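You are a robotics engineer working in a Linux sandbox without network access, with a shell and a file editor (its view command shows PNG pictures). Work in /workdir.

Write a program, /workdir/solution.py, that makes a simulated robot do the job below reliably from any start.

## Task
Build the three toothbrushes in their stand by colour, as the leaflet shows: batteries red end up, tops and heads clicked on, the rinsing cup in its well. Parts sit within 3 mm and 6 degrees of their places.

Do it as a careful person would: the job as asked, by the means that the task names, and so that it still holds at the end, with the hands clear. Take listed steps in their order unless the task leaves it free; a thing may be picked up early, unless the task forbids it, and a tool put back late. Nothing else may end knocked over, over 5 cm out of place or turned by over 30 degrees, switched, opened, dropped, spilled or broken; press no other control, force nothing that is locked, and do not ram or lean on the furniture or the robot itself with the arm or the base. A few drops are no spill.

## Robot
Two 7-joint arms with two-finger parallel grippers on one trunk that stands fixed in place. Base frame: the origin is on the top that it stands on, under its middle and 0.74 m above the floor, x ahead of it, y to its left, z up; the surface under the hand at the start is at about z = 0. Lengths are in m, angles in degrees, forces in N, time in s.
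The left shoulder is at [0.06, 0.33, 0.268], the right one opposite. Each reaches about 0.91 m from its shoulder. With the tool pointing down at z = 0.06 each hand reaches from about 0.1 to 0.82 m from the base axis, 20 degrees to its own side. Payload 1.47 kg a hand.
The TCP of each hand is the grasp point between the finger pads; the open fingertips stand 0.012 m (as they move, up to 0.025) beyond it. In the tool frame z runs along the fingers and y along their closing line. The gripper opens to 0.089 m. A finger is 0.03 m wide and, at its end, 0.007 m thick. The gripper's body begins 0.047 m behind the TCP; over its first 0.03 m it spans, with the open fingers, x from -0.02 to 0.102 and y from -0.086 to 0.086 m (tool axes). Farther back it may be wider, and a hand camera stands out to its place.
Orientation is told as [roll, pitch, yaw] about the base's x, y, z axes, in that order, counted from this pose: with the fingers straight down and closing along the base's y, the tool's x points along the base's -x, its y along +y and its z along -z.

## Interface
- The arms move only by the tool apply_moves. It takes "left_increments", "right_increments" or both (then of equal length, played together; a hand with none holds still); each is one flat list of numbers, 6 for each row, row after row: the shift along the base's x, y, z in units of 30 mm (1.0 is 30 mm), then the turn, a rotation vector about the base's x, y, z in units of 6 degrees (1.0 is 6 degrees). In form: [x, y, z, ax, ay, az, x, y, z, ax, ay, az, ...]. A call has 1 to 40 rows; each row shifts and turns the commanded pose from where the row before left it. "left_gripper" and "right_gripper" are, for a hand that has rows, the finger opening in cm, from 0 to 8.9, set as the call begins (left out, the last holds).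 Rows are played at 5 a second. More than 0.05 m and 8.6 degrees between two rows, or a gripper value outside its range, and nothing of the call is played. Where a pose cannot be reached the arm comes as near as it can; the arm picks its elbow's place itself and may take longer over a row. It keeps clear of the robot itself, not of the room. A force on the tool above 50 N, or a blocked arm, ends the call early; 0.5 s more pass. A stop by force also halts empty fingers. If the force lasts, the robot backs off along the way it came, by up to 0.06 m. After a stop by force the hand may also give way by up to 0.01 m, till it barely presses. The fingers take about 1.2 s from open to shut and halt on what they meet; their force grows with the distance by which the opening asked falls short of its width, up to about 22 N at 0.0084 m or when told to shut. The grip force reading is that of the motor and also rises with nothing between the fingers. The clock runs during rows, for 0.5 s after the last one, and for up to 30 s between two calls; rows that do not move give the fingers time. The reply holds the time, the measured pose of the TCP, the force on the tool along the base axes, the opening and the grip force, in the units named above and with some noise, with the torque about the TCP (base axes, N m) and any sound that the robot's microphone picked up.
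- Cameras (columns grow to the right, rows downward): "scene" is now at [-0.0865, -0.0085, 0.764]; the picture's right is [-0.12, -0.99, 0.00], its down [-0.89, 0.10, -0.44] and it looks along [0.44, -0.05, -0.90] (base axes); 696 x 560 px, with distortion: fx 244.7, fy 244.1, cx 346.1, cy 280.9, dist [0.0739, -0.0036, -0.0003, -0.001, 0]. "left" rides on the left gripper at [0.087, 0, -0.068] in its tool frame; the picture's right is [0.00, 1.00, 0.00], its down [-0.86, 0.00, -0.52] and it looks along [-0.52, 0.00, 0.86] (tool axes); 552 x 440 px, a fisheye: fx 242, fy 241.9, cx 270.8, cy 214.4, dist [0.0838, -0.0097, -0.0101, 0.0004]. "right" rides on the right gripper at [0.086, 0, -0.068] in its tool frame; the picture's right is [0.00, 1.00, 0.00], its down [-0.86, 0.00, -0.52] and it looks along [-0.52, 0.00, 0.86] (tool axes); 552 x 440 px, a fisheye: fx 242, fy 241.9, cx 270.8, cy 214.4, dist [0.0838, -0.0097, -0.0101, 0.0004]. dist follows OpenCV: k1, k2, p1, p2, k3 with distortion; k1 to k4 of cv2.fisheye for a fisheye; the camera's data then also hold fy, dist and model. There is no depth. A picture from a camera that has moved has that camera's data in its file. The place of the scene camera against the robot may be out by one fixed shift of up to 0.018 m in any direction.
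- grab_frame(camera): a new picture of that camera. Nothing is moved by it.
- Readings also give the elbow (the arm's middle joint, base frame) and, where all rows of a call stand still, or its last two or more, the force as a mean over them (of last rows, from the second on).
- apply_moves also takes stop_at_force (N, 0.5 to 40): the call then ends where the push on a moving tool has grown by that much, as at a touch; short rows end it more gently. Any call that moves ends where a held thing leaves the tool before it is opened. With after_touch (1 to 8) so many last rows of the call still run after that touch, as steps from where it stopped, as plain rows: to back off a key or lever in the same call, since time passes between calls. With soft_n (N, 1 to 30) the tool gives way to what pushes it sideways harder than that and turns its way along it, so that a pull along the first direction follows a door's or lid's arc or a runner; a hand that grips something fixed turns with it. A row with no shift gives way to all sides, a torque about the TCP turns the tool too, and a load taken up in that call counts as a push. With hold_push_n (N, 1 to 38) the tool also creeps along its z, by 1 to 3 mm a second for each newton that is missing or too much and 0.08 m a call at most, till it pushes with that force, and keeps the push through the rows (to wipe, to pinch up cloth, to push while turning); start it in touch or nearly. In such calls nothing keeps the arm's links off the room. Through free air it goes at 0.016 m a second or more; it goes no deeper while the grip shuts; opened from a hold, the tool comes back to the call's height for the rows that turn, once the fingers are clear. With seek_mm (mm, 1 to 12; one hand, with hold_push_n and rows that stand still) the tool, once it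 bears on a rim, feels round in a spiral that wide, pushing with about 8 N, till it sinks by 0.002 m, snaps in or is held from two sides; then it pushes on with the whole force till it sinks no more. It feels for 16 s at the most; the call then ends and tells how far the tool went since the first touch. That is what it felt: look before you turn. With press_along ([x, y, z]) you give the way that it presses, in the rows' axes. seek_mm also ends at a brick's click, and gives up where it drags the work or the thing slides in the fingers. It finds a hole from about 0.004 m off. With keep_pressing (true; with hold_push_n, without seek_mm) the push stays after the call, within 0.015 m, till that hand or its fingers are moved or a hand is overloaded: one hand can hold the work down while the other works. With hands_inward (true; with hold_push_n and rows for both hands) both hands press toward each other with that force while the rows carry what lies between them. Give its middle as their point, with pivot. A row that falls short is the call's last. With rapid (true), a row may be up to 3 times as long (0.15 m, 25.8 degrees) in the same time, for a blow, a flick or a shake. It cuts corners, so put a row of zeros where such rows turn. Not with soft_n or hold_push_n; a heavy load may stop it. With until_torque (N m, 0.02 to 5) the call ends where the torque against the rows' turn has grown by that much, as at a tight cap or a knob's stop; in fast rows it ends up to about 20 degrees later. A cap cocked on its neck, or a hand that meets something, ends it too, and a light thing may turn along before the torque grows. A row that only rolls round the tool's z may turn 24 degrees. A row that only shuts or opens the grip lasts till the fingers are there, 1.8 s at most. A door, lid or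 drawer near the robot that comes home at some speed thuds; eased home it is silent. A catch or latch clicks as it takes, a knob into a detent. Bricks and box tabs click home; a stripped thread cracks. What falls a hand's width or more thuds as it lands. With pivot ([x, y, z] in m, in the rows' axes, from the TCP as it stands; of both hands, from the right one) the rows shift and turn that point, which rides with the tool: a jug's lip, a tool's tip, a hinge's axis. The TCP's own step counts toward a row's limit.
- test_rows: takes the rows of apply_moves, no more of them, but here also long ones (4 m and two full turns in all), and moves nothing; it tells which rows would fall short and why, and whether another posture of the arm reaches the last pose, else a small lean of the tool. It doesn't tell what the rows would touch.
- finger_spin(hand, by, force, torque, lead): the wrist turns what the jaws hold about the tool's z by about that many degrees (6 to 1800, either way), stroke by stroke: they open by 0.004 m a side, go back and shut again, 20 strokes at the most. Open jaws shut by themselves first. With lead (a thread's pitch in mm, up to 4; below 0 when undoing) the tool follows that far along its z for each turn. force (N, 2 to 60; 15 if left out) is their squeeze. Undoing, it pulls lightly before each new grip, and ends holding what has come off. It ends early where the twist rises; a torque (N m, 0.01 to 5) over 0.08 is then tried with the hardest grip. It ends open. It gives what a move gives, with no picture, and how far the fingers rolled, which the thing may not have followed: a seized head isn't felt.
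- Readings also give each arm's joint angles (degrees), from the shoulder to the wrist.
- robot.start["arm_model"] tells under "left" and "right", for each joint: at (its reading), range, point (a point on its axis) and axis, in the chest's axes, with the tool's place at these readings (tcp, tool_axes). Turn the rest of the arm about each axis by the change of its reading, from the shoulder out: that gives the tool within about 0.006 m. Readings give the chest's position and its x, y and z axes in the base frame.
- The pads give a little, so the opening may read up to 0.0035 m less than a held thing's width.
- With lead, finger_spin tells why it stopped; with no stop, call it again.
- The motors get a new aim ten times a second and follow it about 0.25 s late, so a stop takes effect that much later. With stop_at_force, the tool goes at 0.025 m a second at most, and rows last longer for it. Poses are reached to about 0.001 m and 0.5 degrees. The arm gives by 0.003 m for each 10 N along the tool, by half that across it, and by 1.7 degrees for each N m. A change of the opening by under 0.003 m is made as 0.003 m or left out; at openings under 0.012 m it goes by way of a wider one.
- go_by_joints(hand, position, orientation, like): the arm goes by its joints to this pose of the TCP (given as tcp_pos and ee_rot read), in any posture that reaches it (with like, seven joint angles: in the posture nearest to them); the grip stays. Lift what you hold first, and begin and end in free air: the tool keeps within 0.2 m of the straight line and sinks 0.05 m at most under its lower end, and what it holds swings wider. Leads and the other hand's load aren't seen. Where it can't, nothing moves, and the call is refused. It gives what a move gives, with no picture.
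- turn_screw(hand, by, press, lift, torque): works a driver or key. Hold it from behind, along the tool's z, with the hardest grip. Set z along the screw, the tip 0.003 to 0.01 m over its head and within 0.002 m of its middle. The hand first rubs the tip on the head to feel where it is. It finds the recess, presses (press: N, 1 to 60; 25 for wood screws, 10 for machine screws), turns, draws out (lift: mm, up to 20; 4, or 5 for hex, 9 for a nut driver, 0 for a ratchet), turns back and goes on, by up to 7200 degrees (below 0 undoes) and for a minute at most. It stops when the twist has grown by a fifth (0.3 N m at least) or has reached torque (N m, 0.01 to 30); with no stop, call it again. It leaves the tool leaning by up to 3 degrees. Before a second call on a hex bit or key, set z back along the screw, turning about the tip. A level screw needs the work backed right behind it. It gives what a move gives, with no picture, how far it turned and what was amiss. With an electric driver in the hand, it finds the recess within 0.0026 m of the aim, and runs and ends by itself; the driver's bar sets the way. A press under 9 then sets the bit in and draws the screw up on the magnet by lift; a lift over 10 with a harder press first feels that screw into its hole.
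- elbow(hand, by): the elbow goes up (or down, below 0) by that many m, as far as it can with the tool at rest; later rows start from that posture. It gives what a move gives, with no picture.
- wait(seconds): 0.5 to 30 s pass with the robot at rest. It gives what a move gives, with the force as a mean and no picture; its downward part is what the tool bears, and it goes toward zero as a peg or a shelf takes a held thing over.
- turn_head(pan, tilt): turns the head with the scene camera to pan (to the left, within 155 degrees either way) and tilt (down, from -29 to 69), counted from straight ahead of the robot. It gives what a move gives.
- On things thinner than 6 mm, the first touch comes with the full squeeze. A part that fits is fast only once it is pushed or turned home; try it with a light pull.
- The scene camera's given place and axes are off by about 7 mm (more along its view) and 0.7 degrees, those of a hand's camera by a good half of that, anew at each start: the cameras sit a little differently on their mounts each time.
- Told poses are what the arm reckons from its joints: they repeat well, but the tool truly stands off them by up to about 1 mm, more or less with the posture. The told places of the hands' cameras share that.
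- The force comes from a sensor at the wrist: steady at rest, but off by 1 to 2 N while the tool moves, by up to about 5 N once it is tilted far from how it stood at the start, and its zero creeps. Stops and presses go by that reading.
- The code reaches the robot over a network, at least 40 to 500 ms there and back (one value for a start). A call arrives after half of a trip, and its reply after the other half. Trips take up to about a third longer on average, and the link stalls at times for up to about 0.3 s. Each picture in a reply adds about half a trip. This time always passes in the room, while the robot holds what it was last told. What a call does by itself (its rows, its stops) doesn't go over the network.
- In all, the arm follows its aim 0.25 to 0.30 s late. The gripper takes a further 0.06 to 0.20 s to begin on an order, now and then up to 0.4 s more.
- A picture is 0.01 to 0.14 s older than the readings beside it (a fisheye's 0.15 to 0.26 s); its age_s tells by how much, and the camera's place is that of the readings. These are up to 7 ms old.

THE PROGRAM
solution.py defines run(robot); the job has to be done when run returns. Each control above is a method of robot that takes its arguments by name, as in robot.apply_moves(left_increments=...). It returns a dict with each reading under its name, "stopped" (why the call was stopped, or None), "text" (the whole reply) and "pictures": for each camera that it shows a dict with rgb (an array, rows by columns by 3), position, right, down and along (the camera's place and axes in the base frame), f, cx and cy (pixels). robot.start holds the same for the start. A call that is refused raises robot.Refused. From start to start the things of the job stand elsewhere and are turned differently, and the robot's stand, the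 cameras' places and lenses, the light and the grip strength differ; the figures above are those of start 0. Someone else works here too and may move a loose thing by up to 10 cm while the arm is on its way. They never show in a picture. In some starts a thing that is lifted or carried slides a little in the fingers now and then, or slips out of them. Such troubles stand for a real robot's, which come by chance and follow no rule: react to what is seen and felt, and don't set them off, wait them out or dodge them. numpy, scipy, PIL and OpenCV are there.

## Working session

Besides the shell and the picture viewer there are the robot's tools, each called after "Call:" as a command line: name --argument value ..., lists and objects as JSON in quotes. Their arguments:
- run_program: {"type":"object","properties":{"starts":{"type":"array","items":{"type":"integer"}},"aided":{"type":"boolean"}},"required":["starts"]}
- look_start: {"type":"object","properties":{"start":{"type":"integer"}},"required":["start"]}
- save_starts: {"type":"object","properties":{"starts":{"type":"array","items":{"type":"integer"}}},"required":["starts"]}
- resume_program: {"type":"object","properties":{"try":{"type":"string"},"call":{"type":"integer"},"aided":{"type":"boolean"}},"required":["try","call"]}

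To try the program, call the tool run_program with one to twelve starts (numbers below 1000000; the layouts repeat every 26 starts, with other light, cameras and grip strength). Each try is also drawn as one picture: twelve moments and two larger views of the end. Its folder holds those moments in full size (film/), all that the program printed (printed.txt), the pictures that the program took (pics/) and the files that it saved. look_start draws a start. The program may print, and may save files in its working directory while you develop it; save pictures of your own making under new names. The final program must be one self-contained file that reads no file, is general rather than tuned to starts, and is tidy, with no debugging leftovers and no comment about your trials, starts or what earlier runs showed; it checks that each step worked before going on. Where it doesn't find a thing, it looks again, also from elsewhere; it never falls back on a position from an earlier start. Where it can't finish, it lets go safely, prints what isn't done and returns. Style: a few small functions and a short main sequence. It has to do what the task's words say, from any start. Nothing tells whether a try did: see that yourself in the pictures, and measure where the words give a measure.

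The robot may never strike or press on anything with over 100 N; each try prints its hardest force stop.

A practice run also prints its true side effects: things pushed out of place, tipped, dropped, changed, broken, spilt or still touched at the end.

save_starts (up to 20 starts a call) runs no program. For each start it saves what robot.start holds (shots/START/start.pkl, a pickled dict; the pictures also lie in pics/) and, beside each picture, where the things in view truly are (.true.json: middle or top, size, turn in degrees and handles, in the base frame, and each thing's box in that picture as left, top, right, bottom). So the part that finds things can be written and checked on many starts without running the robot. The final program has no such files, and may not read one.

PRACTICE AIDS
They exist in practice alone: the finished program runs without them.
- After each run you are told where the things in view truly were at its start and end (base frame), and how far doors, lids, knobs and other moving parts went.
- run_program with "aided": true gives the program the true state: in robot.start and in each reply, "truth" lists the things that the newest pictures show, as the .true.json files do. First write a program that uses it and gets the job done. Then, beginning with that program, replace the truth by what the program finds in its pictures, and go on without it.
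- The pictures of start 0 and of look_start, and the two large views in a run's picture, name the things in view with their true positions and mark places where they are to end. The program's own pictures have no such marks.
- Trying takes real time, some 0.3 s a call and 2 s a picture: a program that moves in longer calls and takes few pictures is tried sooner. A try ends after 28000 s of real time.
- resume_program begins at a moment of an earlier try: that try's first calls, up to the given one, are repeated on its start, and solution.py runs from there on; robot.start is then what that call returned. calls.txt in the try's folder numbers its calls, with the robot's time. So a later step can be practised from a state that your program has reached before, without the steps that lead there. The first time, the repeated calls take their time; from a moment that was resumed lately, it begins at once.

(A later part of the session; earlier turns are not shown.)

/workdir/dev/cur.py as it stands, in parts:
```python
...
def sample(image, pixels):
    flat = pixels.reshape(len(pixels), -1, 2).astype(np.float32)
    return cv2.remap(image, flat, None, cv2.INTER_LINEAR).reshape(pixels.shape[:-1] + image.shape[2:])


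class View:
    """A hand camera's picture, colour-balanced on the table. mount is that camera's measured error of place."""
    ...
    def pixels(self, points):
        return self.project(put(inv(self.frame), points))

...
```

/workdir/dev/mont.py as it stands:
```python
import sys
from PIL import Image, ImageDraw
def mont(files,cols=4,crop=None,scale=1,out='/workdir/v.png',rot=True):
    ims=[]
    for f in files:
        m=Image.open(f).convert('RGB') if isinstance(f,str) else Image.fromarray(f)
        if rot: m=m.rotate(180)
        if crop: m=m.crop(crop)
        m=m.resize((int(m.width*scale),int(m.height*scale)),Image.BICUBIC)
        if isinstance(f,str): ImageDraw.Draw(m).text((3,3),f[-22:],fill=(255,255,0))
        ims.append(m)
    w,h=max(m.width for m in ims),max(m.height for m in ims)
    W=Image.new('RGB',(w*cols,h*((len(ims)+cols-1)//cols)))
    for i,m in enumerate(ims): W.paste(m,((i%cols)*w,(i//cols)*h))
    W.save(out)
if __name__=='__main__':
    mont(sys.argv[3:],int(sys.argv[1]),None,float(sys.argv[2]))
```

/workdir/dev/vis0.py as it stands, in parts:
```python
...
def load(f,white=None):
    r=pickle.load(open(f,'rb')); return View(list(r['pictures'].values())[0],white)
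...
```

```bash
cd /workdir; cat src/f_bench.py
```

```text
# ---------------------------------------------------------------- the bench: what is where, and ways across it

HOVER = .07
CRUISE = .18        # at this height the hand and its load pass over any loose part
ANY_SIDE = range(-150, 181, 30)
OUTLOOKS = [(.34, .36, 30), (.36, .06, 0), (.36, .14, 130), (.32, .42, 190)]        # x, y, yaw of the left hand
OTHER_OUTLOOKS = [(.44, .44, 90), (.42, .20, 50), (.26, .10, 70), (.30, .22, 220)]


def covers(T, points, place):
    """Whether places lie over or under a thing at T, if that is known."""
    local = put(inv(T), place) if T is not None else place + np.inf
    return np.all(((points.min(0) < local) & (local < points.max(0)))[..., :2], axis=-1)


def boxes_of(opening, part=None, hold=None):
    if part is None:
        return hand_boxes(opening)
    points = put(hold, part.points)
    return np.r_[hand_boxes(opening), [[points.min(0) * [1, 0, 1], points.max(0)]]]


def cheapest(options, count):
    return [option for option in sorted(options, key=lambda option: option[0])[:count] if option[0] < np.inf]


class Bench:
    def __init__(self, robot):
        self.hands = [Hand(robot, 'left'), Hand(robot, 'right')]
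        self.parts = [Part(kind, colour) for kind in (GRIP, BATTERY, TOP, HEAD) for colour in COLOURS]
        self.parts.append(Part(CUP, 'yellow'))
        self.stand = self.block = self.leaflet = None

    def seat(self, part):
        return self.stand @ pose((0, WELLS[part.colour], part.kind.seat))

    def resting(self, *but):
        """The parts that are not held and whose poses are known, with these poses."""
        return [(part, self.seat(part) if part.built else part.pose) for part in self.parts
                if part.pose is not None and part not in but and all(part is not hand.load for hand in self.hands)]

    def obstacles(self, *but):
        things = [(self.stand, STAND), (self.block, BLOCK), (self.block, PEGS), (self.leaflet, LEAFLET)]
        things += [(T, part.points) for part, T in self.resting(*but)]
        return np.concatenate([ROBOT] + [put(T, points) for T, points in things if T is not None])

    def way(self, hand, A, B, boxes):
        """Poses from above A to above B as the arm swings, at the lowest height with room to spare; or None."""
        obstacles, options = self.obstacles(), []
        for height in np.arange(CRUISE, .41, .02):
            ends = [hand.arm.posture(raised(T, max(height - T[2, 3], 0))) for T in (A, B)]
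            if all(joints is not None for joints in ends):
                path = [hand.arm.chain(joints)[0] for joints in np.linspace(*ends, 31)]
                worst = max(min(crowding(T, boxes, obstacles), 99) + 50 * max(CRUISE - .01 - T[2, 3], 0) for T in path)
                options.append((worst + 3 * height, path))
                if worst < .05:
                    break
        return min(options, key=lambda option: option[0])[1] if options else None

    def can_visit(self, hand, *stops):
        """Whether the arm can go from stop to stop. Each is a pose and the boxes of the hand on its way there."""
        path = [hand.pose]
        for T, boxes in stops:
            way = None if hand.arm.posture(T) is None else self.way(hand, path[-1], T, boxes)
            if way is None:
                return False
            path += way[::2] + [T]
        return hand.can_follow(path[1:])

    def travel(self, hand, T):
        way = self.way(hand, hand.pose, T, boxes_of(hand.opening, hand.load, hand.hold))
        if way is None:
            raise Setback(f'the {hand.side} arm finds no way')
        if apart(hand.pose, way[0]) > 4 * MM:
            hand.move(way[0])
        hand.swing(hand.arm.posture(way[-1]))
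        if apart(hand.pose, T) > 4 * MM:
            hand.move(T)

    def park(self):
        """Takes the empty hands out of each other's way, the lower one first, and opens them."""
        for hand in sorted(self.hands, key=lambda hand: hand.pose[2, 3]):
            if apart(hand.pose, hand.rest) > 4 * MM:
                self.travel(hand, hand.rest)
            if hand.opening < OPEN - 4 * MM:
                hand.set_opening(OPEN)

    def make_room(self, T):
        """Raises the arm that stands next to T, so that the other one fits by."""
        hand = min(self.hands, key=lambda hand: norm(hand.arm.shoulder - T[:3, 3]))
        self.travel(hand, hand.aloft)

    def look_round(self, outlooks):
        views = []
        for hand in self.hands:
            for x, y, yaw in outlooks:
                self.travel(hand, pose((x, y * hand.arm.sign, .30), yaw * hand.arm.sign))
                views.append(hand.look())
            self.park()
        return views

    def look_at(self, T, turns=(0, -15, 15, -30, 30, -50, 50), backs=(.05, 0, -.04)):
        """A close view of a place from its -x side, or by the least of these turns away from it that a hand manages."""
        obstacles, boxes, options = self.obstacles(), hand_boxes(OPEN), []
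        for turn, back, height in product(turns, backs, (.12, .16, .20, .24)):
            outlook = pose(T[:3, 3], yaw_of(T) + turn) @ pose((-back, 0, height))
            cost = crowding(outlook, boxes, obstacles) + (turn / 15) ** 2 + 25 * (height - back)
            options += [(cost + hand.arm.effort(outlook), hand, outlook) for hand in self.hands]
        for _, hand, outlook in cheapest(options, 15):
            if self.can_visit(hand, (outlook, boxes)):
                self.travel(hand, outlook)
                view = hand.look()
                self.park()
                return view
        raise Setback('no hand gets a close look')

    def calibrate(self, views):
        """Measures how each hand's camera sits on its mount, from the stand's rings seen from several sides."""
        for hand in reversed(self.hands):
            own = [view for view in views if view.mount is hand.mount]
            for twist, height, ahead in ((230, .2, 0), (140, .14, .03), (50, .14, -.03), (50, .22, .05)):
                T = pose(self.stand[:3, 3], hand.arm.bearing(self.stand) + hand.arm.sign * twist) @ pose((ahead, 0, height))
                while crowding(T, hand_boxes(hand.opening), self.obstacles()) > .1 and T[2, 3] < .3:
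                    T = raised(T, .02)
                if self.can_visit(hand, (T, hand_boxes(hand.opening))):
                    self.travel(hand, T)
                    own.append(hand.look())
            self.park()
            self.stand, _ = fit(own, RINGS, self.stand, on_table(turn=5), reaches=(12, 9, 6, 3, 2, 2), calibrate=True)

    def find_fixtures(self, views):
        found = find_stand(views), find_box(views, BLOCK, 'wood'), find_leaflet(views)
        self.stand, self.block, self.leaflet = (old if new is None else new for new, old
                                                in zip(found, (self.stand, self.block, self.leaflet)))

    def find_loose_parts(self, views):
        def loose(place):
            return not (covers(self.stand, STAND, place) or covers(self.leaflet, LEAFLET, place))

        find_parts(views, [part for part in self.parts if not part.built], loose)
        for part in filter(self.on_peg, self.parts):
            part.pose = part.pose @ pose(yaw=(yaw_of(self.block) - yaw_of(part.pose) + 90) % 180 - 90)

    def on_peg(self, part):
        """Whether a head is still as it was put on the block, square to it."""
        T = None if part.handled else part.pose
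        return T is not None and T[2, 3] == PEG and covers(self.block, BLOCK, T[:3, 3])

    def get_ready(self):
        """Finds the stand, measures the cameras by it and then finds everything."""
        for hand in self.hands:
            hand.play(raised(hand.pose, .37 - hand.pose[2, 3]))
        for hand in self.hands:
            hand.swing(hand.arm.posture(hand.rest))
        views = []
        for outlooks in (OUTLOOKS, OTHER_OUTLOOKS):
            if any(T is None for T in (self.stand, self.block, self.leaflet)):
                views += self.look_round(outlooks)
                self.find_fixtures(views)
        if self.stand is None:
            raise Setback('the stand is nowhere to be seen')
        self.find_loose_parts(views)
        self.calibrate(views)
        self.find_fixtures(views)
        self.find_loose_parts(views)

    def find_fallen(self, views, part):
        """Takes a pose at any height and slope for the part if that fits the views clearly better than its present one."""
        def free(points):
            clear = ~covers(self.leaflet, LEAFLET, points)
            for other, T in self.resting(part):
                local = put(inv(T), points) - [0, 0, other.kind.middle]
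                clear &= (norm(local[..., :2], axis=-1) > other.kind.width / 2) | (abs(local[..., 2]) > .6 * other.kind.length)
            return clear

        T, score = find_fallen(views, part, free)
        if score > max(.35, 0 if part.pose is None else 1.15 * refit(views, part, part.pose, (2,))[1]):
            part.pose = T
        DEBUG_fallen(part, T, score)

    def search(self, part):
        """Looks for a part on its seat and all over the table; from other places too if it is not found."""
        views, part.built, part.lost = [], False, False
        for outlooks in (OUTLOOKS, OTHER_OUTLOOKS):
            views += self.look_round(outlooks)
            self.find_fixtures(views)
            self.find_loose_parts(views)
            self.find_fallen(views, part)
            if self.shows_seated(self.look_at(self.seat(part)), part):
                part.pose, part.built = self.seat(part), part.clicked or not part.kind.click
            elif part.pose is not None and not upright(part.pose):
                middle = put(part.pose, np.array([0, 0, part.kind.middle])) * [1, 1, 0]
                views += [self.look_at(pose(middle, slope_of(part.pose)[0] + side), ANY_SIDE) for side in (-90, 90)]
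                self.find_fallen(views, part)
            if part.pose is not None:
                return
        raise Setback(f'the {part} is nowhere to be seen')

    def measure_stand(self, view):
        """Takes the stand's place anew from a close view of its rings and of what is built so far."""
        pieces = RINGS + [(put(inv(self.stand) @ self.seat(part), points), colour) for part in self.parts
                          if part.built and part.kind is not BATTERY for points, colour in part.pieces]
        T, match = fit([view], pieces, self.stand, on_table(3 * MM, turn=1), .029, (7, 5, 3, 2))
        DEBUG_stand(self, T, match)
        if match > .4:
            self.stand = T
        return match > .4

    def shows_seated(self, view, part):
        self.measure_stand(view)
        seat = self.seat(part)
        T, match = fit([view], part.pieces, seat, np.diag([MM, MM, MM, 0, 0, 0]), part.kind.rim, (4, 3, 2))
        last = part.pieces[-1][0]
        tinted = shares([view], put(T, (last + last.mean(0)) / 2), part.tint).mean()
        DEBUG_seen('seated', part, T, match, tinted)
        return match > (.2 if part.kind is BATTERY else .35) and tinted > .06 and apart(T, seat) < 4 * MM

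    def face_top(self, top):
        """Finds which way a standing top faces, going round it till its button shows. Gives the likely error in degrees."""
        for _ in range(6):
            view = self.look_at(top.pose)
            T = relocate(view, top)
            front, shown = faced([view], top, T)
            DEBUG_seen('faced', top, front, shown)
            top.pose = front if shown > .28 else T @ pose(yaw=90)
            if abs(wrapped(yaw_of(top.pose) - yaw_of(T))) < 30:
                x, y, _ = put(inv(front), view.frame[:3, 3])
                return 1 + (np.degrees(np.arctan2(y, -x)) / 17) ** 2
        raise Setback(f'the button of the {top} is not to be seen')

    def face_head(self, head):
        """Finds which way a standing head faces, with the camera straight above it."""
        head.pose, likeness = crown_faced(self.look_at(head.pose, ANY_SIDE, backs=[-.087]), head.pose)
        DEBUG_seen('faced', head, head.pose, likeness)
        if likeness < .55:
            raise Setback(f'the bristles of the {head} are not to be seen')


def relocate(view, part):
    """The pose of a resting part as a close view shows it."""
    T, score = refit([view], part, part.pose)
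    DEBUG_seen('relocated', part, T, score)
    if score < (.3 if upright(T) else .4):
        raise Setback(f'the {part} is not where it was')
    return T


# ---------------------------------------------------------------- choosing a hand and a grasp

def between_pads(part, hold):
    """Where the part begins and ends along the fingers' closing line, as far as the pads reach."""
    x, y, z = put(hold, np.concatenate([points for points, _ in part.pieces] + [[[0, 0, part.kind.length]]])).T
    return np.percentile(y[(abs(x) < 15 * MM) & (z > -fingertips(part.kind.width))], [0, 100])


def wide(part, hold):
    """An opening that clears the part."""
    return min(OPEN, 1.15 * (part.kind.length if abs(hold[1, 2]) > .5 else part.kind.width) + 10 * MM)


def upright_grasps(part):
    """Hand poses on a standing part, each with a cost: the pads are best kept off a top's button."""
    for yaw, pitch in product(range(-180, 180, 180 if part.kind is HEAD else 15), (0, -20, 20, -35, 35)):
        if part.kind is not HEAD or pitch == 0:
            cost = 6 * (part.kind is TOP and 30 < abs(yaw) < 150)
            yield part.pose @ pose((0, 0, part.kind.pinch), yaw, pitch) @ pose((0, 0, 10 * MM)), cost


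def lying_grasp(part, along, aside, yaw, lean):
    """A hand pose on a lying part, so far along it from its foot and so far beside its axis.

    The fingertips stay just clear of the table, or of where the table would be if the part lay flat on it.
    """
    kind = part.kind
    table = part.pose @ inv(pose((0, 0, kind.lying[0]), pitch=kind.lying[1]) @ pose(yaw=-90))
    height = max(3 * MM, kind.width / 2 - 13 * MM) + 15 * MM * np.sin(np.radians(abs(lean)))
    return table @ pose((along, aside, height), yaw, lean) @ pose((0, 0, fingertips(kind.length if yaw % 180 else kind.width)))


def righting_grasps(part, leans=range(35, 56, 5)):
    """Grasps near the foot of a lying part that lean toward its upper end."""
    along = max(18 * MM, .75 * part.kind.width - 4 * MM)
    return [(lying_grasp(part, along, 0, yaw, sign * lean), 0) for lean in leans for yaw, sign in ((0, 1), (180, -1))]


def shifting_grasps(part):
    """Grasps anywhere along a lying part or, for one that lies against something, by its two ends."""
    length, leans = part.kind.length, range(-40, 41, 20)
    for share, (yaw, sign), lean in product((.1, .2, .35, .5, .7, .85), ((0, 1), (180, -1)), leans):
        if (share - .5) * lean < 6.5:       # else the pads would only catch its end
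            yield lying_grasp(part, share * length, 0, yaw, sign * lean), 7 * abs(share - .35)
    for aside, yaw, lean in product((-11, -6, 0, 6, 11), (90, -90), leans[1:-1]):
        yield lying_grasp(part, length / 2, aside * MM, yaw, lean), 10 + abs(aside) / 3


def standing_places(bench, part):
    """Upright poses on the table with nothing near them, each with a cost for how far off it is."""
    obstacles = bench.obstacles(part)[::2, :2]
    return [(pose(place, yaw), 2 * norm(place - part.pose[:3, 3]) + 10 * max(abs(place[1]) - .48, 0))
            for place in lattice(range(200, 641, 40), range(-560, 561, 40), [0])
            if norm(obstacles - place[:2], axis=1).min() > .075 for yaw in range(0, 360, 30)]


def lying_places(bench, part):
    """Lying poses on the table, each with a cost for how hard it is to stand the part up from there."""
    obstacles, boxes, options = bench.obstacles(part), hand_boxes(wide(part, pose())), []
    for place, cost in standing_places(bench, part):
        T = lying_pose(part.kind, place[:3, 3], yaw_of(place))
        _, (grasp, _) = righting_grasps(Part(part.kind, part.colour, T), [40])
        options.append((cost + min(hand.arm.effort(grasp) for hand in bench.hands), T, grasp))
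    return [(T, cost + crowding(grasp, boxes, obstacles)) for cost, T, grasp in cheapest(options, 200)]


def choose(bench, part, grasps, targets, dearest=np.inf, hands=None):
    """The easiest (hand, part's pose in that hand, target) for taking the part to one of the targets, or None."""
    known, options, tried = {}, [], set()
    at_start = bench.obstacles(part)
    at_end = bench.obstacles(part, *[other for other in bench.parts if other.built and other.colour == part.colour])

    def key(hand, T):
        return hand, np.round(T + 1e-7, 3).tobytes()

    def tightness(hand, T, boxes, obstacles):
        if key(hand, T) not in known:
            known[key(hand, T)] = np.inf if hand.arm.posture(T) is None else max(
                crowding(raised(T, height), boxes, obstacles) for height in (0, .03, HOVER))
        return known[key(hand, T)]

    for (grasp, cost), hand in product(grasps, hands or bench.hands):
        arm, hold, best = hand.arm, inv(grasp) @ part.pose, (np.inf, None)
        boxes = hand_boxes(wide(part, hold))
        if arm.effort(grasp) < np.inf and tightness(hand, grasp, boxes, at_start) < np.inf:
            ends = [(T, T @ inv(hold), extra) for T, extra in targets]
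            ends = [(extra + arm.effort(end) + abs(arm.twist(end) - arm.twist(grasp)) / 600, T, end) for T, end, extra in ends]
            for least, T, end in cheapest(ends, 60):
                if least < best[0] and least + tightness(hand, end, boxes, at_end) < best[0]:
                    best = least + tightness(hand, end, boxes, at_end), T
            cost += arm.effort(grasp) + tightness(hand, grasp, boxes, at_start) + best[0]
            options.append((cost, hand, hold, boxes, best[1]))
    for cost, hand, hold, boxes, T in cheapest(options, len(options)):
        stops = (part.pose @ inv(hold), boxes), (T @ inv(hold), boxes_of(np.ptp(between_pads(part, hold)), part, hold))
        if cost < dearest and key(hand, T @ inv(hold)) not in tried and bench.can_visit(hand, *stops[hand.load is part:]):
            DEBUG_plan(part, cost, hand, hold, T)
            return hand, hold, T
        tried.add(key(hand, T @ inv(hold)))
```

```bash
cd /workdir; cat src/g_work.py
```

```text
# ---------------------------------------------------------------- the work

HEAVIEST = 1.5      # no part weighs as many newtons
TAPS = [(0, 0), (1.5, 0), (-1.5, 0), (3, 0), (-3, 0), *product((.8, -.8, 2.4, -2.4), (1.6, -1.6))]     # mm, in the hand's axes


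def grasp(bench, hand, part, hold):
    """Looks at the part from above its grasp, goes down and grips it. Gives what the empty hand read as its support."""
    hand.set_opening(wide(part, hold))
    bench.travel(hand, raised(part.pose @ inv(hold), HOVER))
    part.pose = relocate(hand.look(), part)
    hand.move(raised(part.pose @ inv(hold), HOVER), still=5)
    unloaded = hand.support
    if hand.lower(HOVER, force=4):
        raise Setback(f'the fingers met something on their way down to the {part}')
    part.handled = True
    width = np.ptp(between_pads(part, hold))
    hand.set_opening(max(width - part.kind.squeeze, 0))
    if not -5 * MM < hand.opening - width < 8 * MM:
        hand.set_opening(wide(part, hold))
        raise Setback(f'the fingers did not close on the {part}')
    hand.load, hand.hold = part, inv(hand.pose) @ part.pose
    hand.hold[1, 3] -= between_pads(part, hand.hold).mean()
    return unloaded


def pick_up(bench, hand, part, hold):
    unloaded = grasp(bench, hand, part, hold)
    part.clicked = False
    hand.lift(HOVER, still=5)
    DEBUG_weight(hand, unloaded)
    if unloaded - hand.support > HEAVIEST:
        hand.lower(HOVER, force=4)
        let_go(hand)
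        raise Setback(f'something else came up with the {part}')


def let_go(hand):
    part, hand.load = hand.load, None
    hand.set_opening(wide(part, hand.hold))
    hand.lift(HOVER)


def set_down(bench, hand, target):
    bench.travel(hand, raised(target @ inv(hand.hold), HOVER))
    hand.lower(HOVER + .01, force=3)
    DEBUG_foot(hand, 'set')
    hand.load.pose = target
    let_go(hand)
    bench.park()


def carry(bench, part, plan):
    if plan is None:
        raise Setback(f'no hand can get at the {part}')
    hand, hold, target = plan
    pick_up(bench, hand, part, hold)
    set_down(bench, hand, target)


def stand_up(bench, part):
    """Stands a lying part on the table. If no hand can lean over it, it is only laid somewhere better."""
    carry(bench, part, choose(bench, part, righting_grasps(part), standing_places(bench, part), dearest=9)
          or choose(bench, part, shifting_grasps(part), lying_places(bench, part)))


def lower_into(hand, above):
    """Lowers the held part from the hand's pose above its seat; if it catches, the hand presses and then feels round."""
    kind = hand.load.kind
    hand.line_up(above)
    touched = hand.lower(hand.held[2, 3] - kind.seat + 8 * MM, force=4)
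    DEBUG_foot(hand, 'lowered')
    for feeling in ({}, {'seek_mm': 5}):
        if hand.held[2, 3] > kind.entered:
            hand.press(6, **feeling)
            DEBUG_foot(hand, 'sought')
    if hand.held[2, 3] > kind.entered:
        hand.check_load()
    return touched and hand.held[2, 3] < kind.entered + 1.5 * MM


def feel_shaft(hand, above, gripped):
    """Sets the held head lightly on the shaft's tip, beside its hole. That tells whether it has slid since it was gripped."""
    hand.line_up(above @ pose((0, 4.5 * MM, 0)))
    if not hand.lower(.018, force=3):
        raise Setback(f'the {hand.load} does not meet its shaft')
    DEBUG_foot(hand, 'felt')
    slid = max((hand.pose @ gripped)[2, 3] - HEAD.rim, 0)
    hand.hold[2, 3] = gripped[2, 3] - slid
    DEBUG_slid(hand, gripped)
    hand.lift(.02)
    if slid > 1.4 * MM:
        raise Setback(f'the {hand.load} has slid in the fingers and may have turned')


def lower_onto_shaft(hand, above):
    """Lowers the held head at its best guess and then at places around that, till it sinks onto the shaft."""
    for ahead, aside in TAPS:
        hand.line_up(above @ pose((ahead * MM, aside * MM, 0)))
        touched = hand.lower(.016, force=3)
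        DEBUG_foot(hand, 'lowered')
        if hand.held[2, 3] < HEAD.entered:
            return touched
        hand.lift(5 * MM)
    return False


def insert(bench, hand, turn):
    """Puts the held part on its seat, turned by so much against the stand, and clicks it home if it is that kind."""
    part, kind, gripped = hand.load, hand.load.kind, hand.hold

    def over_rim(height):
        return raised(bench.seat(part) @ pose(yaw=turn) @ inv(hand.hold), kind.rim - kind.seat + height)

    bench.travel(hand, over_rim(.04))
    if not bench.measure_stand(hand.check_load()):
        raise Setback('the stand is not where it was')
    hand.move(over_rim(.04), still=2)
    unloaded = hand.support
    if kind is HEAD:
        feel_shaft(hand, over_rim(.01), gripped)
        bench.measure_stand(hand.check_load(slide=0, shift=2 * MM))
    if not (lower_onto_shaft(hand, over_rim(5 * MM)) if kind is HEAD else lower_into(hand, over_rim(.01))):
        raise Setback(f'the {part} does not go in')
    for factor in (1, 1.25, 1.5):
        if kind.click and not part.clicked:
            hand.press(factor * kind.click)
            DEBUG_foot(hand, 'pressed')
    hand.ease(unloaded)
    if kind.click and not part.clicked:
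        raise Setback(f'the {part} does not click')
    part.pose = bench.seat(part)
    let_go(hand)


def pass_on(bench, part):
    """Stands a part nearer to its seat and turned like it, where a hand can take it in another way."""
    bench.park()
    seat = bench.seat(part)
    places = [(T, 80 * apart(T, seat) ** 2) for T, _ in standing_places(bench, part)]
    plan = choose(bench, part, upright_grasps(part), places)
    if plan is None and part.kind is HEAD:      # taken by its crown, it leaves room for a close neighbour
        plan = choose(bench, part, [(raised(T, .015), cost) for T, cost in upright_grasps(part)], places)
    carry(bench, part, plan)


def build_in(bench, part):
    """Takes a standing part to its seat, or on toward it if no hand can go the whole way with ease."""
    turns = range(0, 360, 15) if part.kind.mark is None else [0]
    seats = [(bench.seat(part) @ pose(yaw=turn), 0) for turn in turns]
    plan = choose(bench, part, upright_grasps(part), seats, dearest=np.inf if part.handled else 15)
    if plan is None and part.handled:
        bench.make_room(bench.seat(part))
        plan = choose(bench, part, upright_grasps(part), seats)
    if plan is None:
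        pass_on(bench, part)
        return
    hand, hold, target = plan
    pick_up(bench, hand, part, hold)
    insert(bench, hand, yaw_of(inv(bench.stand) @ target))
    if not bench.shows_seated(hand.look(), part):
        raise Setback(f'the {part} is not seen in its place')
    part.built = True
    bench.park()


def turn_to_front(bench, top):
    """Checks that a built top's button faces the stand's front, and turns it there if it does not."""
    for _ in range(3):
        doubt = bench.face_top(top)
        target = pose(top.pose[:3, 3], yaw_of(bench.stand))
        if abs(yaw_of(inv(target) @ top.pose)) < 2 + doubt:
            return
        plan = choose(bench, top, upright_grasps(top), [(target, 0)])
        if plan:
            hand, hold, _ = plan
            grasp(bench, hand, top, hold)
            top.pose = pose(hand.held[:3, 3], yaw_of(bench.stand))
            hand.play(top.pose @ inv(hand.hold), still=2)
            let_go(hand)
            bench.park()
    raise Setback(f'the {top} does not face the front')


def put_aside(bench, hand):
    """Sets the held part down on a free place or, if there is no way to one, on whatever is under the hand."""
    part = hand.load
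    part.pose = hand.held
    for places in (standing_places, lying_places):
        plan = hand.load and choose(bench, part, [(hand.pose, 0)], places(bench, part), hands=[hand])
        if plan:
            with suppress(Setback):
                set_down(bench, hand, plan[2])
    if hand.load:
        for _ in range(5):
            if hand.lower(.08, force=3):
                break
        let_go(hand)


def clear_hands(bench):
    """Lifts the hands out of whatever they were doing, sets down what they hold and parks them."""
    for hand in bench.hands:
        if hand.load and (hand.load.built or hand.load.clicked):
            let_go(hand)
        if hand.pose[2, 3] < .25:
            hand.play(raised(hand.pose, HOVER), stride=.02)
        if hand.load:
            put_aside(bench, hand)
    bench.park()


def place(bench, part):
    """All that it takes to bring a part from where it was found to its place."""
    for _ in range(5):
        if part.built:
            if part.kind is TOP:
                turn_to_front(bench, part)
            return
        if not upright(part.pose):
            stand_up(bench, part)
            continue
        if part.kind is TOP:
            bench.face_top(part)
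        elif part.kind is HEAD and not bench.on_peg(part):
            bench.face_head(part)
        build_in(bench, part)
    raise Setback(f'the {part} does not get to its place')


def finish(bench, part):
    """Tries to place a part, looking for it anew after each setback, and tells whether that worked."""
    for _ in range(3):
        try:
            clear_hands(bench)
            if part.lost or part.pose is None:
                bench.search(part)
            place(bench, part)
            return True
        except Setback as setback:
            print(f'{setback}; looking again')
            part.lost = True
    return False


def do_step(bench, parts):
    """Places the parts of one step of the leaflet. One that gives trouble waits till the others are out of its way."""
    for _ in range(3):
        parts = [part for part in parts if not finish(bench, part)]
    if parts:
        raise Setback(f'the {parts[0]} cannot be built in')


def check_result(bench):
    """Looks once more at the heads and the cup, and puts right what is not in its place."""
    for part in bench.parts:
        if part.kind in (HEAD, CUP) and not bench.shows_seated(bench.look_at(bench.seat(part)), part):
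            part.lost = True
            do_step(bench, [part])


def run(robot):
    bench = Bench(robot)
    try:
        bench.get_ready()
        for kind in (GRIP, BATTERY, TOP, HEAD, CUP):
            do_step(bench, [part for part in bench.parts if part.kind is kind])
        check_result(bench)
    except (Setback, robot.Refused) as trouble:
        print(f'giving up: {trouble}')
        with suppress(Setback, robot.Refused):
            clear_hands(bench)
    missing = ', '.join(str(part) for part in bench.parts if part.lost or not part.built)
    print(f'not done: {missing}' if missing else 'the toothbrushes are built and the cup is in its well')
```

```bash
cd /workdir; cat dev/t51.py; cat dev/t50.py; cat dev/plan.py; cat dev/debug.py | head -80; ls; ls shots | head -50; ls dev
```

```text
import pickle,numpy as np,cv2,sys
sys.path[:0]=['/workdir','/workdir/dev']
from mont import mont
def proj(p,P):
    A=np.array([p['right'],p['down'],p['along']]); X=(P-p['position'])@A.T
    x=X[...,:2]/X[...,2:]; r2=(x**2).sum(-1,keepdims=True); k=p['dist']
    return x*(1+k[0]*r2+k[1]*r2**2)*[p['f'],p['fy']]+[p['cx'],p['cy']]
ims=[]
for s in range(26):
    p=pickle.load(open(f'shots/{s}/start.pkl','rb'))['pictures']['scene']
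    xs=np.arange(.9,-.15,-.006); ys=np.arange(.95,-.95,-.006)
    P=np.stack(np.broadcast_arrays(xs[:,None],ys[None],0),-1)
    im=cv2.remap(p['rgb'],proj(p,P).astype(np.float32),None,cv2.INTER_LINEAR)
    im=np.uint8(np.clip(im*(150/np.median(im[60:120,110:210,0])),0,255))
    for x,y,c in [(x,y,(255,0,0)) for x in np.arange(0,.81,.1) for y in (-.6,-.7,-.8,.6,.7,.8)]+[(x,y,(0,0,255)) for x in (.7,.8) for y in np.arange(-.5,.51,.25)]:
        cv2.circle(im,(int(round((.95-y)/.006)),int(round((.9-x)/.006))),1,c,-1)
    cv2.putText(im,str(s),(3,14),0,.5,(255,255,0),1)
    ims.append(im)
mont(ims,5,rot=False)
from plan import *
import off
np.set_printoptions(precision=3,suppress=True,linewidth=160)
B=bench_of(2017%26)
for p in B.parts[:-1]: p.built=True; p.pose=B.seat(p)
cup=B.parts[-1]; cup.pose=lying_pose(CUP,np.array([.136,-.236,0]),-169.5)
def travel(s,hand,T):
    way=s.way(hand,hand.pose,T,hand_boxes(OPEN))
    print(hand.side,'to',T[:3,3],round(yaw_of(T)),'effort',hand.arm.effort(T))
    a,b=hand.joints,hand.arm.posture(way[-1])
    for j in np.linspace(a,b,7):
        H,pl,ax=hand.arm.chain(j); print(np.round(j),'elbow',pl[3],'j5',pl[4],'wrist',pl[5],'tcp',H[:3,3])
Bench.travel=travel
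for side in (-90,90):
    B.look_at(pose((.136,-.236,0),-169.5+side),ANY_SIDE)
m=B.hands[1].arm
print(m.chain(np.zeros(7))[1]); print(m.chain(np.zeros(7))[2]); print(m.range)
from off import *
import off
off.DEBUG_seen=off.DEBUG_foot=lambda *a:None
from lay import truth
class Rb:
    Refused=KeyError
    def __init__(s,n): s.start=pickle.load(open(f'/workdir/shots/{n}/start.pkl','rb'))
    def test_rows(s,**k): return {'text':'every row is in reach'}
def bench_of(s):
    T=truth(s); b=Bench(Rb(s)); b.stand=true_stand(T)
    g=lambda n:[t for t in T if n in t['name']]
    t=(g('block') or [dict(centre=[.5,-.4],yaw=-90)])[0]; b.block=pose((*t['centre'][:2],0),t['yaw']+90)
    t=g('leaflet')[0]; b.leaflet=pose((*t['centre'][:2],0),t['yaw']+90)@pose((-.068,0,0))
    bats=g('battery')
    for p in b.parts:
        L=bats if p.kind is BATTERY else [t for t in g(NAME[p.kind.name]) if p.kind is CUP or p.colour in t['name']]
        if not L: continue
        t=L.pop(0); c=np.array(t['centre'])
        p.pose=pose((*c[:2],PEG*(p.kind is HEAD)),t['yaw']+90) if t['tilt']<20 else lying_pose(p.kind,c-.008*pose(yaw=t['yaw'])[:3,0],t['yaw'])
    for h in b.hands: h.pose=h.rest; h.joints=h.arm.posture(h.rest); h.opening=OPEN
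    return b
OUT=[]
def DEBUG_plan(part,cost,hand,hold,T):
    a,e=part.pose@inv(hold),T@inv(hold); w=B.way(hand,raised(a,HOVER),raised(e,.04),boxes_of(part.kind.width,part,hold))
    ob=B.obstacles(part); worst=max(crowding(x,boxes_of(part.kind.width,part,hold),ob) for x in w) if w else -1
    OUT.append((cost,worst,f'{part.colour[0]}-{part.kind.name} {hand.side[0]} c{cost:.1f} w{worst:.1f} p{pitch_of(a):.0f}>{pitch_of(e):.0f}'+(' table' if T[2,3]<.009 or not upright(T) else '')))
off.DEBUG_plan=DEBUG_plan
def pu(bench,hand,part,hold): global CUR; CUR=part; part.handled=True
def sd(bench,hand,T): CUR.pose=T
off.pick_up=pu; off.set_down=sd; off.insert=lambda *a:None; off.turn_to_front=lambda *a:None
Bench.shows_seated=lambda *a:True; Bench.face_top=Bench.face_head=lambda *a:1; Hand.look=lambda s:None; Bench.park=lambda *a:None; Bench.make_room=lambda *a:print("  room")
if __name__=='__main__':
  for s in map(int,sys.argv[1:]):
    B=bench_of(s); OUT.clear(); t=time.time()
    for p in B.parts:
        if p.pose is None: print(s,'missing',p); p.built=True; p.pose=B.seat(p); continue
        try: place(B,p)
        except Setback as e: print(s,'FAIL',e); p.built=True
    print(s,len(OUT),f'{time.time()-t:.0f}s',' | '.join(o[2] for o in OUT if o[0]>4.5 or o[1]>1 or o[1]<0 or 'table' in o[2] and 'top' not in o[2]),flush=True)


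# ================= development only
import pickle, time
LOG=open('log.txt','w'); TRUTH={}; NOW={'t':0,'n':0,'pic':0}; RECORD=[]
def log(*a): print(f"{NOW['t']:6.1f} #{NOW['n']}",*a,file=LOG,flush=True)
def f1(v,k=1e3): return '('+' '.join(f'{x*k:.1f}' for x in np.ravel(v))+')'
class Spy:
    def __init__(s,r): s._r=r; s.start=r.start; s.Refused=r.Refused
    def __getattr__(s,name):
        def call(**kw):
            NOW['n']+=1; t0=NOW['t']+min(30,time.process_time()-NOW.get('cpu',0))
            try: r=getattr(s._r,name)(**kw)
            except s.Refused as e: log('REFUSED',name,str(e)[:200]); raise
            NOW['t']=r.get('t',t0); NOW['cpu']=time.process_time()
            if name=='go_by_joints':
                h=kw['hand']+'_joint angles'; extra=r['t']-t0-1.13-.0196*abs(np.subtract(r[h],NOW.get(h,s.start[h]))).max()
                if extra>1.5: log(f'   slow hop {extra:.1f}',NOW.get(h),r[h])
            for h in('left_joint angles','right_joint angles'):
                if h in r: NOW[h]=r[h]
            if r.get('truth'): TRUTH['now']=r['truth']
            if name=='grab_frame': NOW['pic']=NOW['n']
            if name=='go_by_joints' and abs(np.subtract(r[kw['hand']+'_joint angles'],kw['like'])).max()>35: log('   unlike',np.round(kw['like']),np.round(r[kw['hand']+'_joint angles']))
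            if name=='test_rows':
                if 'every row is in reach' not in r['text']: log('   test:',r['text'][:170].replace('\n',' '))
            elif name!='grab_frame':
                odd=[l for l in r['text'].split('\n') if not l.startswith(('left_','right_','chest','head','t:','left joints','right joints','truth'))]
                odd=[l for l in odd if 'by as much as was asked' not in l and not l.startswith(('hardest press','stops so far'))]
                if odd: log('   txt:',' | '.join(odd)[:230])
                for h in('left','right'):
                    J=r[h+'_joint angles']
                    if (r[h+'_elbow'][2]<.33 or abs(J[4])>110 or J[5]<10) and (h+'_increments' in kw) and not NOW.get('odd'): log('   posture',h,r[h+'_elbow'],np.round(J)); NOW['odd']=1
            return r
        return call
NAME={'grip':'brush grip','top':'motor top','head':'brush head','cup':'cup','battery':'battery'}
def true_of(part,T):
    c=put(T,np.array([0,0,part.kind.length/2]))
    L=[t for t in TRUTH.get('now',[]) if NAME[part.kind.name] in t['name'] and (part.kind in(BATTERY,CUP) or part.colour in t['name'])]
    if not L: return '',None
    t=min(L,key=lambda t:norm(c-t['centre'])); e=np.array(t['centre'])-c
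    if part.kind is HEAD: e=e+T[:3,0]*.0025
    y=f" dyaw {wrapped(t['yaw']+90-yaw_of(T)):.0f}" if part.kind.mark is not None and upright(T) else ''
    return f"true-est {f1(e)} tilt {t['tilt']}{y}",e
def DEBUG_plan(part,cost,hand,hold,T):
    NOW['odd']=0
    a,b=part.pose@inv(hold),T@inv(hold)
    log(f'PLAN {part} {hand.side} cost {cost:.1f} from {f1(a[:3,3],1e2)} tw {hand.arm.twist(a):.0f} p {pitch_of(a):.0f} to {f1(b[:3,3],1e2)} tw {hand.arm.twist(b):.0f} p {pitch_of(b):.0f}')
def DEBUG_seen(tag,part,T,score,*more):
    log(f'  {tag} {part} {score:.2f}',*[f'{m:.2f}' for m in more],f1(T[:3,3]),true_of(part,T)[0])
    RECORD.append(dict(tag=tag,pic=NOW['pic'],kind=part.kind.name,colour=part.colour,T=T,score=score,truth=TRUTH.get('now')))
def DEBUG_held(hand,tag,view,T,match):
    s,e=true_of(hand.load,T)
    log(f'  held {match:.2f} o {hand.opening*1e3:.1f} slid {f1((T-hand.held)[:3,3])}',s)
    RECORD.append(dict(tag=tag,pic=NOW['pic'],kind=hand.load.kind.name,colour=hand.load.colour,T=hand.held,hand=hand.pose,hold=hand.hold.copy(),score=match,truth=TRUTH.get('now')))
def DEBUG_stand(bench,T,score):
    log(f'  stand {score:.2f}',f1((T-bench.stand)[:2,3]),f'{wrapped(yaw_of(T)-yaw_of(bench.stand)):.1f}')
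    RECORD.append(dict(tag='stand',pic=NOW['pic'],T=T,T0=bench.stand,score=score,truth=TRUTH.get('now')))
def DEBUG_foot(hand,tag):
    log(f'  {tag} foot {f1(hand.held[:3,3])} Fz {hand.support} o {hand.opening*1e3:.1f}')
_run=run; _Bench=Bench; _print=print; BENCH=[]
def Bench(robot): BENCH.append(_Bench(robot)); return BENCH[-1]
def print(*a,**k):
    _print(*a,**k)
    if 'file' not in k: log('PRINT',*a)
def run(robot):
    t=time.process_time()
    try: _run(Spy(robot))
    finally:
        log('cpu',round(time.process_time()-t)); b=BENCH[-1]
        pickle.dump(dict(record=RECORD,mounts={h.side:h.mount for h in b.hands},stand=b.stand),open('record.pkl','wb'))
def DEBUG_fallen(part,T,score):
    if T is not None: log(f'  fallen {part} {score:.2f} taken {part.pose is T}',f1(T[:3,3]),f1(slope_of(T),1),true_of(part,T)[0])
    if part.pose is not None and part.pose is not T: log(f'  found {part}',f1(part.pose[:3,3]),f1(slope_of(part.pose),1),true_of(part,part.pose)[0])
def DEBUG_slid(hand,g): log(f'  net slide {(hand.hold-g)[2,3]*1e3:.1f}')

def DEBUG_weight(hand,u): log(f"  WEIGHT {hand.load} o {hand.opening*1e3:.1f} w {u-hand.support:.2f}")
__pycache__
build.sh
buildd.sh
dev
final.sh
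final_v2.py
final_v3.py
lay.py
lay_a.png
lay_b.png
lg.sh
pics
runs
shots
solution.py
src
src_old1
src_old2
src_old3
src_old4
src_old5
src_old6
start0
v.png
0
1
10
11
12
13
14
15
16
17
18
19
2
20
21
22
23
24
25
3
4
5
6
7
8
9
arm.py
cal0.py
chk.py
col.py
collect.py
cur.py
debug.py
dropkinds.py
drops.py
faced_heads.pkl
hand.py
hand2.py
heads.pkl
held_heads.pkl
lib0.py
lib1.py
m0.pkl
meas.py
mont.py
off.py
p2.py
p3.py
p4.py
p5.py
plan.py
prof.py
room.py
st.py
sub.py
t1.py
t10.py
t11.py
t12.py
t13.py
t14.py
t15.py
t16.py
t17.py
t18.py
t18b.py
t19.py
t2.py
t20.py
t21.py
t22.py
t23.py
t24.py
t25.py
t26.py
t27.py
t28.py
t29.py
t3.py
t30.py
t31.py
t32.py
t33.pkl
t33.py
t34.py
t35.py
t36.py
t37.py
t38.py
t39.py
t4.py
t40.py
t41.py
t42.py
t43.py
t44.py
t45.py
t46.py
t47.py
t48.py
t49.py
t5.py
t50.py
t51.py
t6.py
t7.py
t8.py
t9.py
vis0.py
x_block.py
x_block2.py
x_elbow.py
x_face.py
x_j.py
x_m.py
x_room.py
```

View /workdir/v.png

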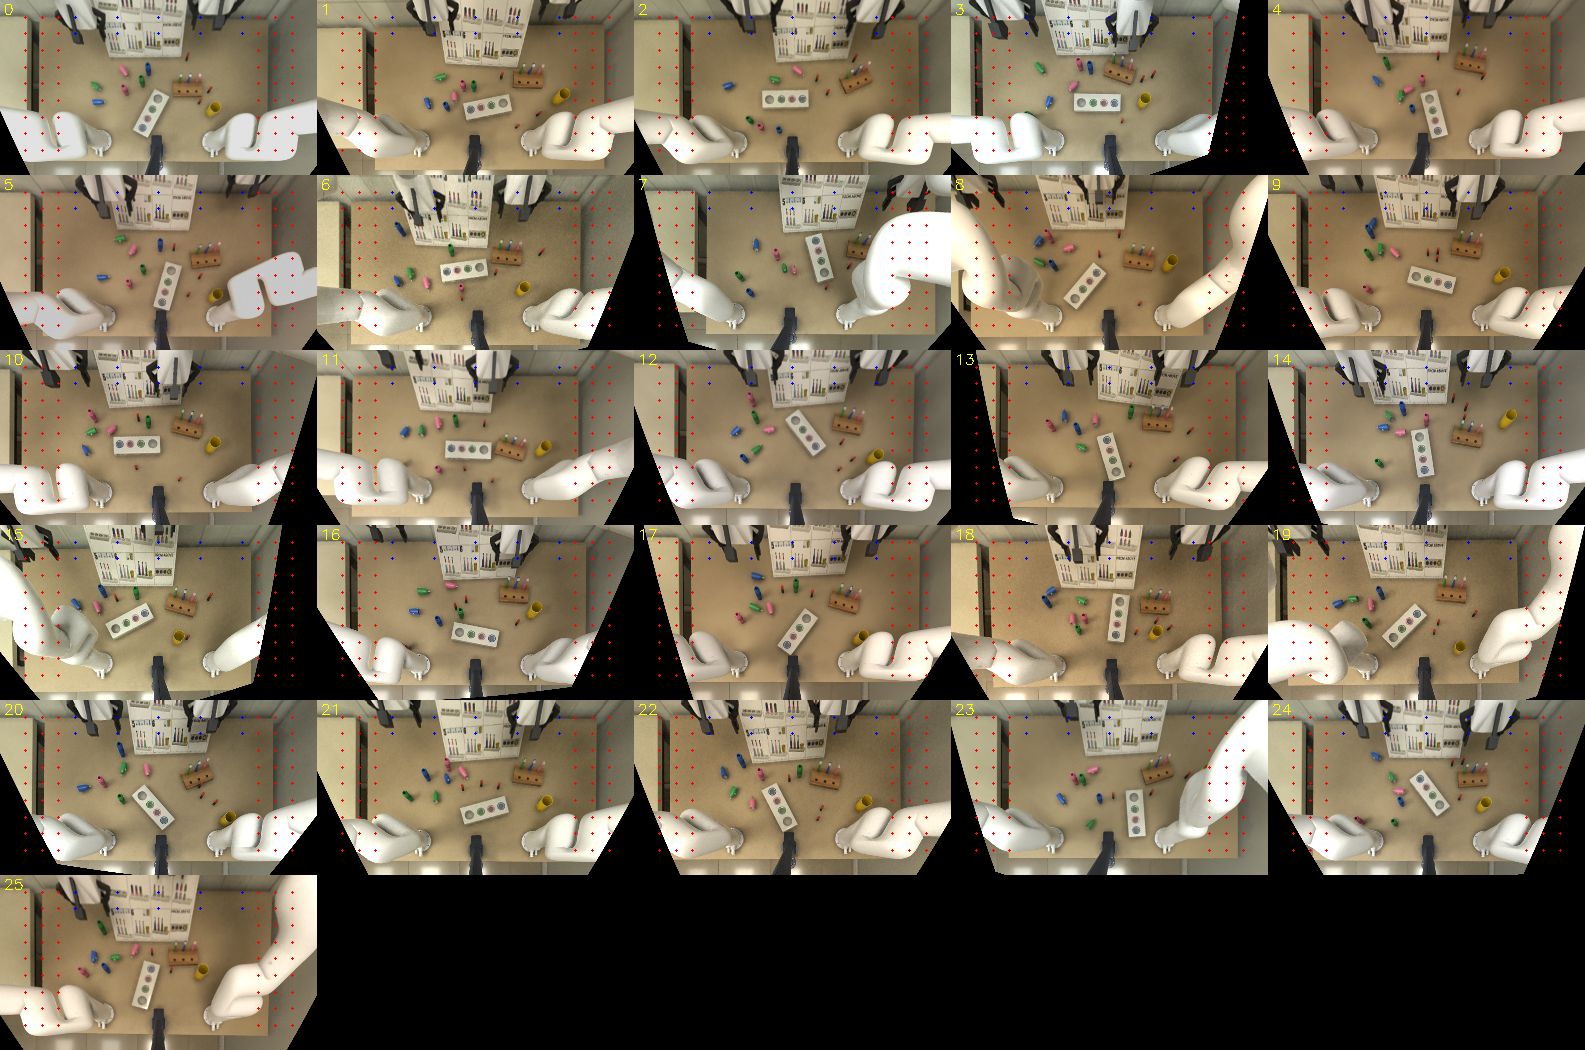

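```bash
cd /workdir; cat dev/off.py; cat dev/t47.py; ls runs | tail -12; ls runs/044* | head -20; d=$(ls -d runs/044*/* | head -1); echo $d; ls $d; ls $d/pics | head -24; df -h /workdir | tail -1; cat dev/mont.py
```

```text
import sys,pickle,glob,time,json
sys.path[:0]=['/workdir','/workdir/dev']
import numpy as np,cv2
from mont import mont
np.set_printoptions(suppress=True,linewidth=220,precision=2)
import os
exec(''.join(open(f).read() for f in sorted(glob.glob('/workdir/src/*.py'))))
SETS={int(f.split('start')[1].split('/')[0]):f for f in glob.glob('/workdir/runs/01[01]_*/views.pkl')}
def dataset(s):
    o=pickle.load(open(SETS[s],'rb')); M={'left':np.eye(4),'right':np.eye(4)}
    V=[]
    for x in o:
        v=View(x['pic'],M[x['side']]); v.side=x['side']; v.tag=x['tag']; V.append(v)
    T={}
    for x in o:
        for t in x['truth']: T[(t['name'],tuple(t['centre']))]=t
    return V,list(T.values())
def u8(v): return np.clip(v.rgb*255,0,255).astype(np.uint8)
def classes(v):
    im=np.zeros(v.rgb.shape,np.uint8)+90
    for c,col in dict(white=(255,255,255),dark=(0,0,0),wood=(150,80,20),blue=(0,0,255),green=(0,200,0),pink=(255,100,200),red=(255,0,0),yellow=(255,255,0)).items(): im[v.mask(c)>0]=col
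    return im
def overlay(v,items,scale=3,pad=30):
    im=cv2.resize(u8(v),None,fx=scale,fy=scale,interpolation=cv2.INTER_CUBIC); U=[]
    for pieces,T in items:
        for P,N in outline(pieces,inv(v.frame)@T):
            if not len(P): continue
            uv=(v.project(P)+.5)*scale-.5; U.append(uv)
            for u in uv: cv2.circle(im,(int(round(u[0])),int(round(u[1]))),1,(255,255,255),-1)
    U=np.concatenate(U); a=np.maximum(U.min(0)-pad,0).astype(int); b=(U.max(0)+pad).astype(int)
    return im[a[1]:b[1],a[0]:b[0]]
def true_stand(T):
    st=[t for t in T if 'stand' in t['name']][0]
    return pose(np.array([*st['centre'][:2],0])+pose(yaw=st['yaw'])[:3,:3]@[-.0368,.0044,0],st['yaw']+90)
from PIL import Image
class Run:
    def __init__(s,name):
        s.dir=glob.glob(f'/workdir/runs/{name}*')[0]; d=pickle.load(open(s.dir+'/record.pkl','rb')); s.rec=d['record']; s.mounts=d['mounts']; s.stand=d['stand']
    def view(s,n):
        grabs=[int(l.split()[0]) for l in open(s.dir+'/calls.txt') if 'grab_frame' in l]
        f=glob.glob(f'{s.dir}/pics/{s.pics()[grabs.index(n)]:03d}_*.json')[0]; p=json.load(open(f)); side=f.split('_')[-1][:-5]
        p['rgb']=np.array(Image.open(f[:-5]+'.png').convert('RGB'))
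        v=View(p,s.mounts[side].copy()); v.side=side; return v
    def pics(s): return sorted(int(os.path.basename(f).split('_')[0]) for f in glob.glob(s.dir+'/pics/*.json') if not os.path.basename(f).startswith('000'))
KINDS={k.name:k for k in (GRIP,BATTERY,TOP,HEAD,CUP)}
def part_of(r): return Part(KINDS[r['kind']],r['colour'],r['T'])
NAME={'grip':'brush grip','top':'motor top','head':'brush head','cup':'cup','battery':'battery'}
def true_err(part,T,truth):
    c=put(T,np.array([0,0,part.kind.length/2]))
    L=[t for t in truth if NAME[part.kind.name] in t['name'] and (part.kind in(BATTERY,CUP) or part.colour in t['name'])]
    t=min(L,key=lambda t:norm(c-t['centre'])); e=np.array(t['centre'])-c
    if part.kind is HEAD: e=e+T[:3,0]*.0025
    return e,wrapped(t['yaw']+90-yaw_of(T)),t['tilt']
import sys,json,glob,re,numpy as np
sys.path.insert(0,'/workdir')
from PIL import Image
import solution as S
d=sys.argv[1]; lo=int(sys.argv[2])
fs=sorted(glob.glob(d+'/pics/*_[lr]*.png'),key=lambda f:int(f.split('/')[-1].split('_')[0]))
times=[l.split()[:2] for l in open(d+'/calls.txt') if 'grab' in l]
fs=[f for f in fs if not f.split('/')[-1].startswith('000')]
for f,(c,t) in zip(fs,times):
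    n=int(f.split('/')[-1].split('_')[0])
    if n<lo or 'left' in f: continue
    p=json.load(open(f[:-4]+'.json')); p['rgb']=np.array(Image.open(f).convert('RGB'))
    v=S.View(p,np.eye(4))
    T=S.find_box([v],S.BLOCK,'wood')
    print(n,c,t,None if T is None else (np.round(T[:2,3],3),round(S.yaw_of(T))), 'cam',np.round(p['position'],2))
049_start2015
049_start2018
049_start2023
050_start2002
050_start2007
050_start2011
050_start2013
050_start2017
050_start2021
050_start2022
050_start2025
051_start2017
runs/044_start2002:
calls.txt
film
film.png
pics
printed.txt
solution.py

runs/044_start2003:
calls.txt
film
film.png
pics
printed.txt
solution.py

runs/044_start2004:
calls.txt
film
film.png
runs/044_start2002/calls.txt
runs/044_start2002/calls.txt
/dev/vda        252G  8.4G   73G  11% /
import sys
from PIL import Image, ImageDraw
def mont(files,cols=4,crop=None,scale=1,out='/workdir/v.png',rot=True):
    ims=[]
    for f in files:
        m=Image.open(f).convert('RGB') if isinstance(f,str) else Image.fromarray(f)
        if rot: m=m.rotate(180)
        if crop: m=m.crop(crop)
        m=m.resize((int(m.width*scale),int(m.height*scale)),Image.BICUBIC)
        if isinstance(f,str): ImageDraw.Draw(m).text((3,3),f[-22:],fill=(255,255,0))
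        ims.append(m)
    w,h=max(m.width for m in ims),max(m.height for m in ims)
    W=Image.new('RGB',(w*cols,h*((len(ims)+cols-1)//cols)))
    for i,m in enumerate(ims): W.paste(m,((i%cols)*w,(i//cols)*h))
    W.save(out)
if __name__=='__main__':
    mont(sys.argv[3:],int(sys.argv[1]),None,float(sys.argv[2]))ls: cannot access 'runs/044_start2002/calls.txt/pics': Not a directory
```

```bash
cd /workdir; ls runs/044_start2002/pics | head -20; cat > dev/t52.py <<'E'
from off import *
def views_of(d,n0=1,n1=9):
    V=[]
    fs=sorted([f for f in glob.glob(d+'/pics/*_[lr]*.png') if not os.path.basename(f).startswith('000')],key=lambda f:int(os.path.basename(f).split('_')[0]))
    for f in fs[n0-1:n1-1]:
        p=json.load(open(f[:-4]+'.json')); p['rgb']=np.array(Image.open(f).convert('RGB'))
        v=View(p,np.eye(4)); v.side=f.split('_')[-1][:-4]; V.append(v)
    return V
if __name__=='__main__':
  ims=[]
  for d in sorted(glob.glob('runs/04[45]_start*')):
    V=views_of(d); s=int(d.split('start')[1])%26
    xs=np.arange(.8,-.1,-.006); ys=np.arange(-.4,-1.0,-.006)
    P=np.stack(np.broadcast_arrays(xs[:,None],ys[None],0),-1)
    row=[np.uint8(np.clip(sample(v.rgb,v.pixels(P))*255,0,255)) for v in (V[4],V[7])]
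    im=np.ascontiguousarray(np.concatenate(row,1))
    for k in (0,1):
      for x in np.arange(0,.81,.2):
        for y in (-.5,-.6,-.7,-.8,-.9): cv2.circle(im,(100*k+int(round((-.4-y)/.006)),int(round((.8-x)/.006))),1,(255,0,0),-1)
    cv2.putText(im,str(s),(3,14),0,.5,(255,255,0),1); ims.append(im)
  mont(ims,6,rot=False,scale=1.3)
E
python3 dev/t52.py
```

```text
000_left.json
000_left.png
000_right.json
000_right.png
000_scene.json
000_scene.png
011_left.json
011_left.png
015_left.json
015_left.png
019_left.json
019_left.png
023_left.json
023_left.png
028_right.json
028_right.png
032_right.json
032_right.png
036_right.json
036_right.png
```

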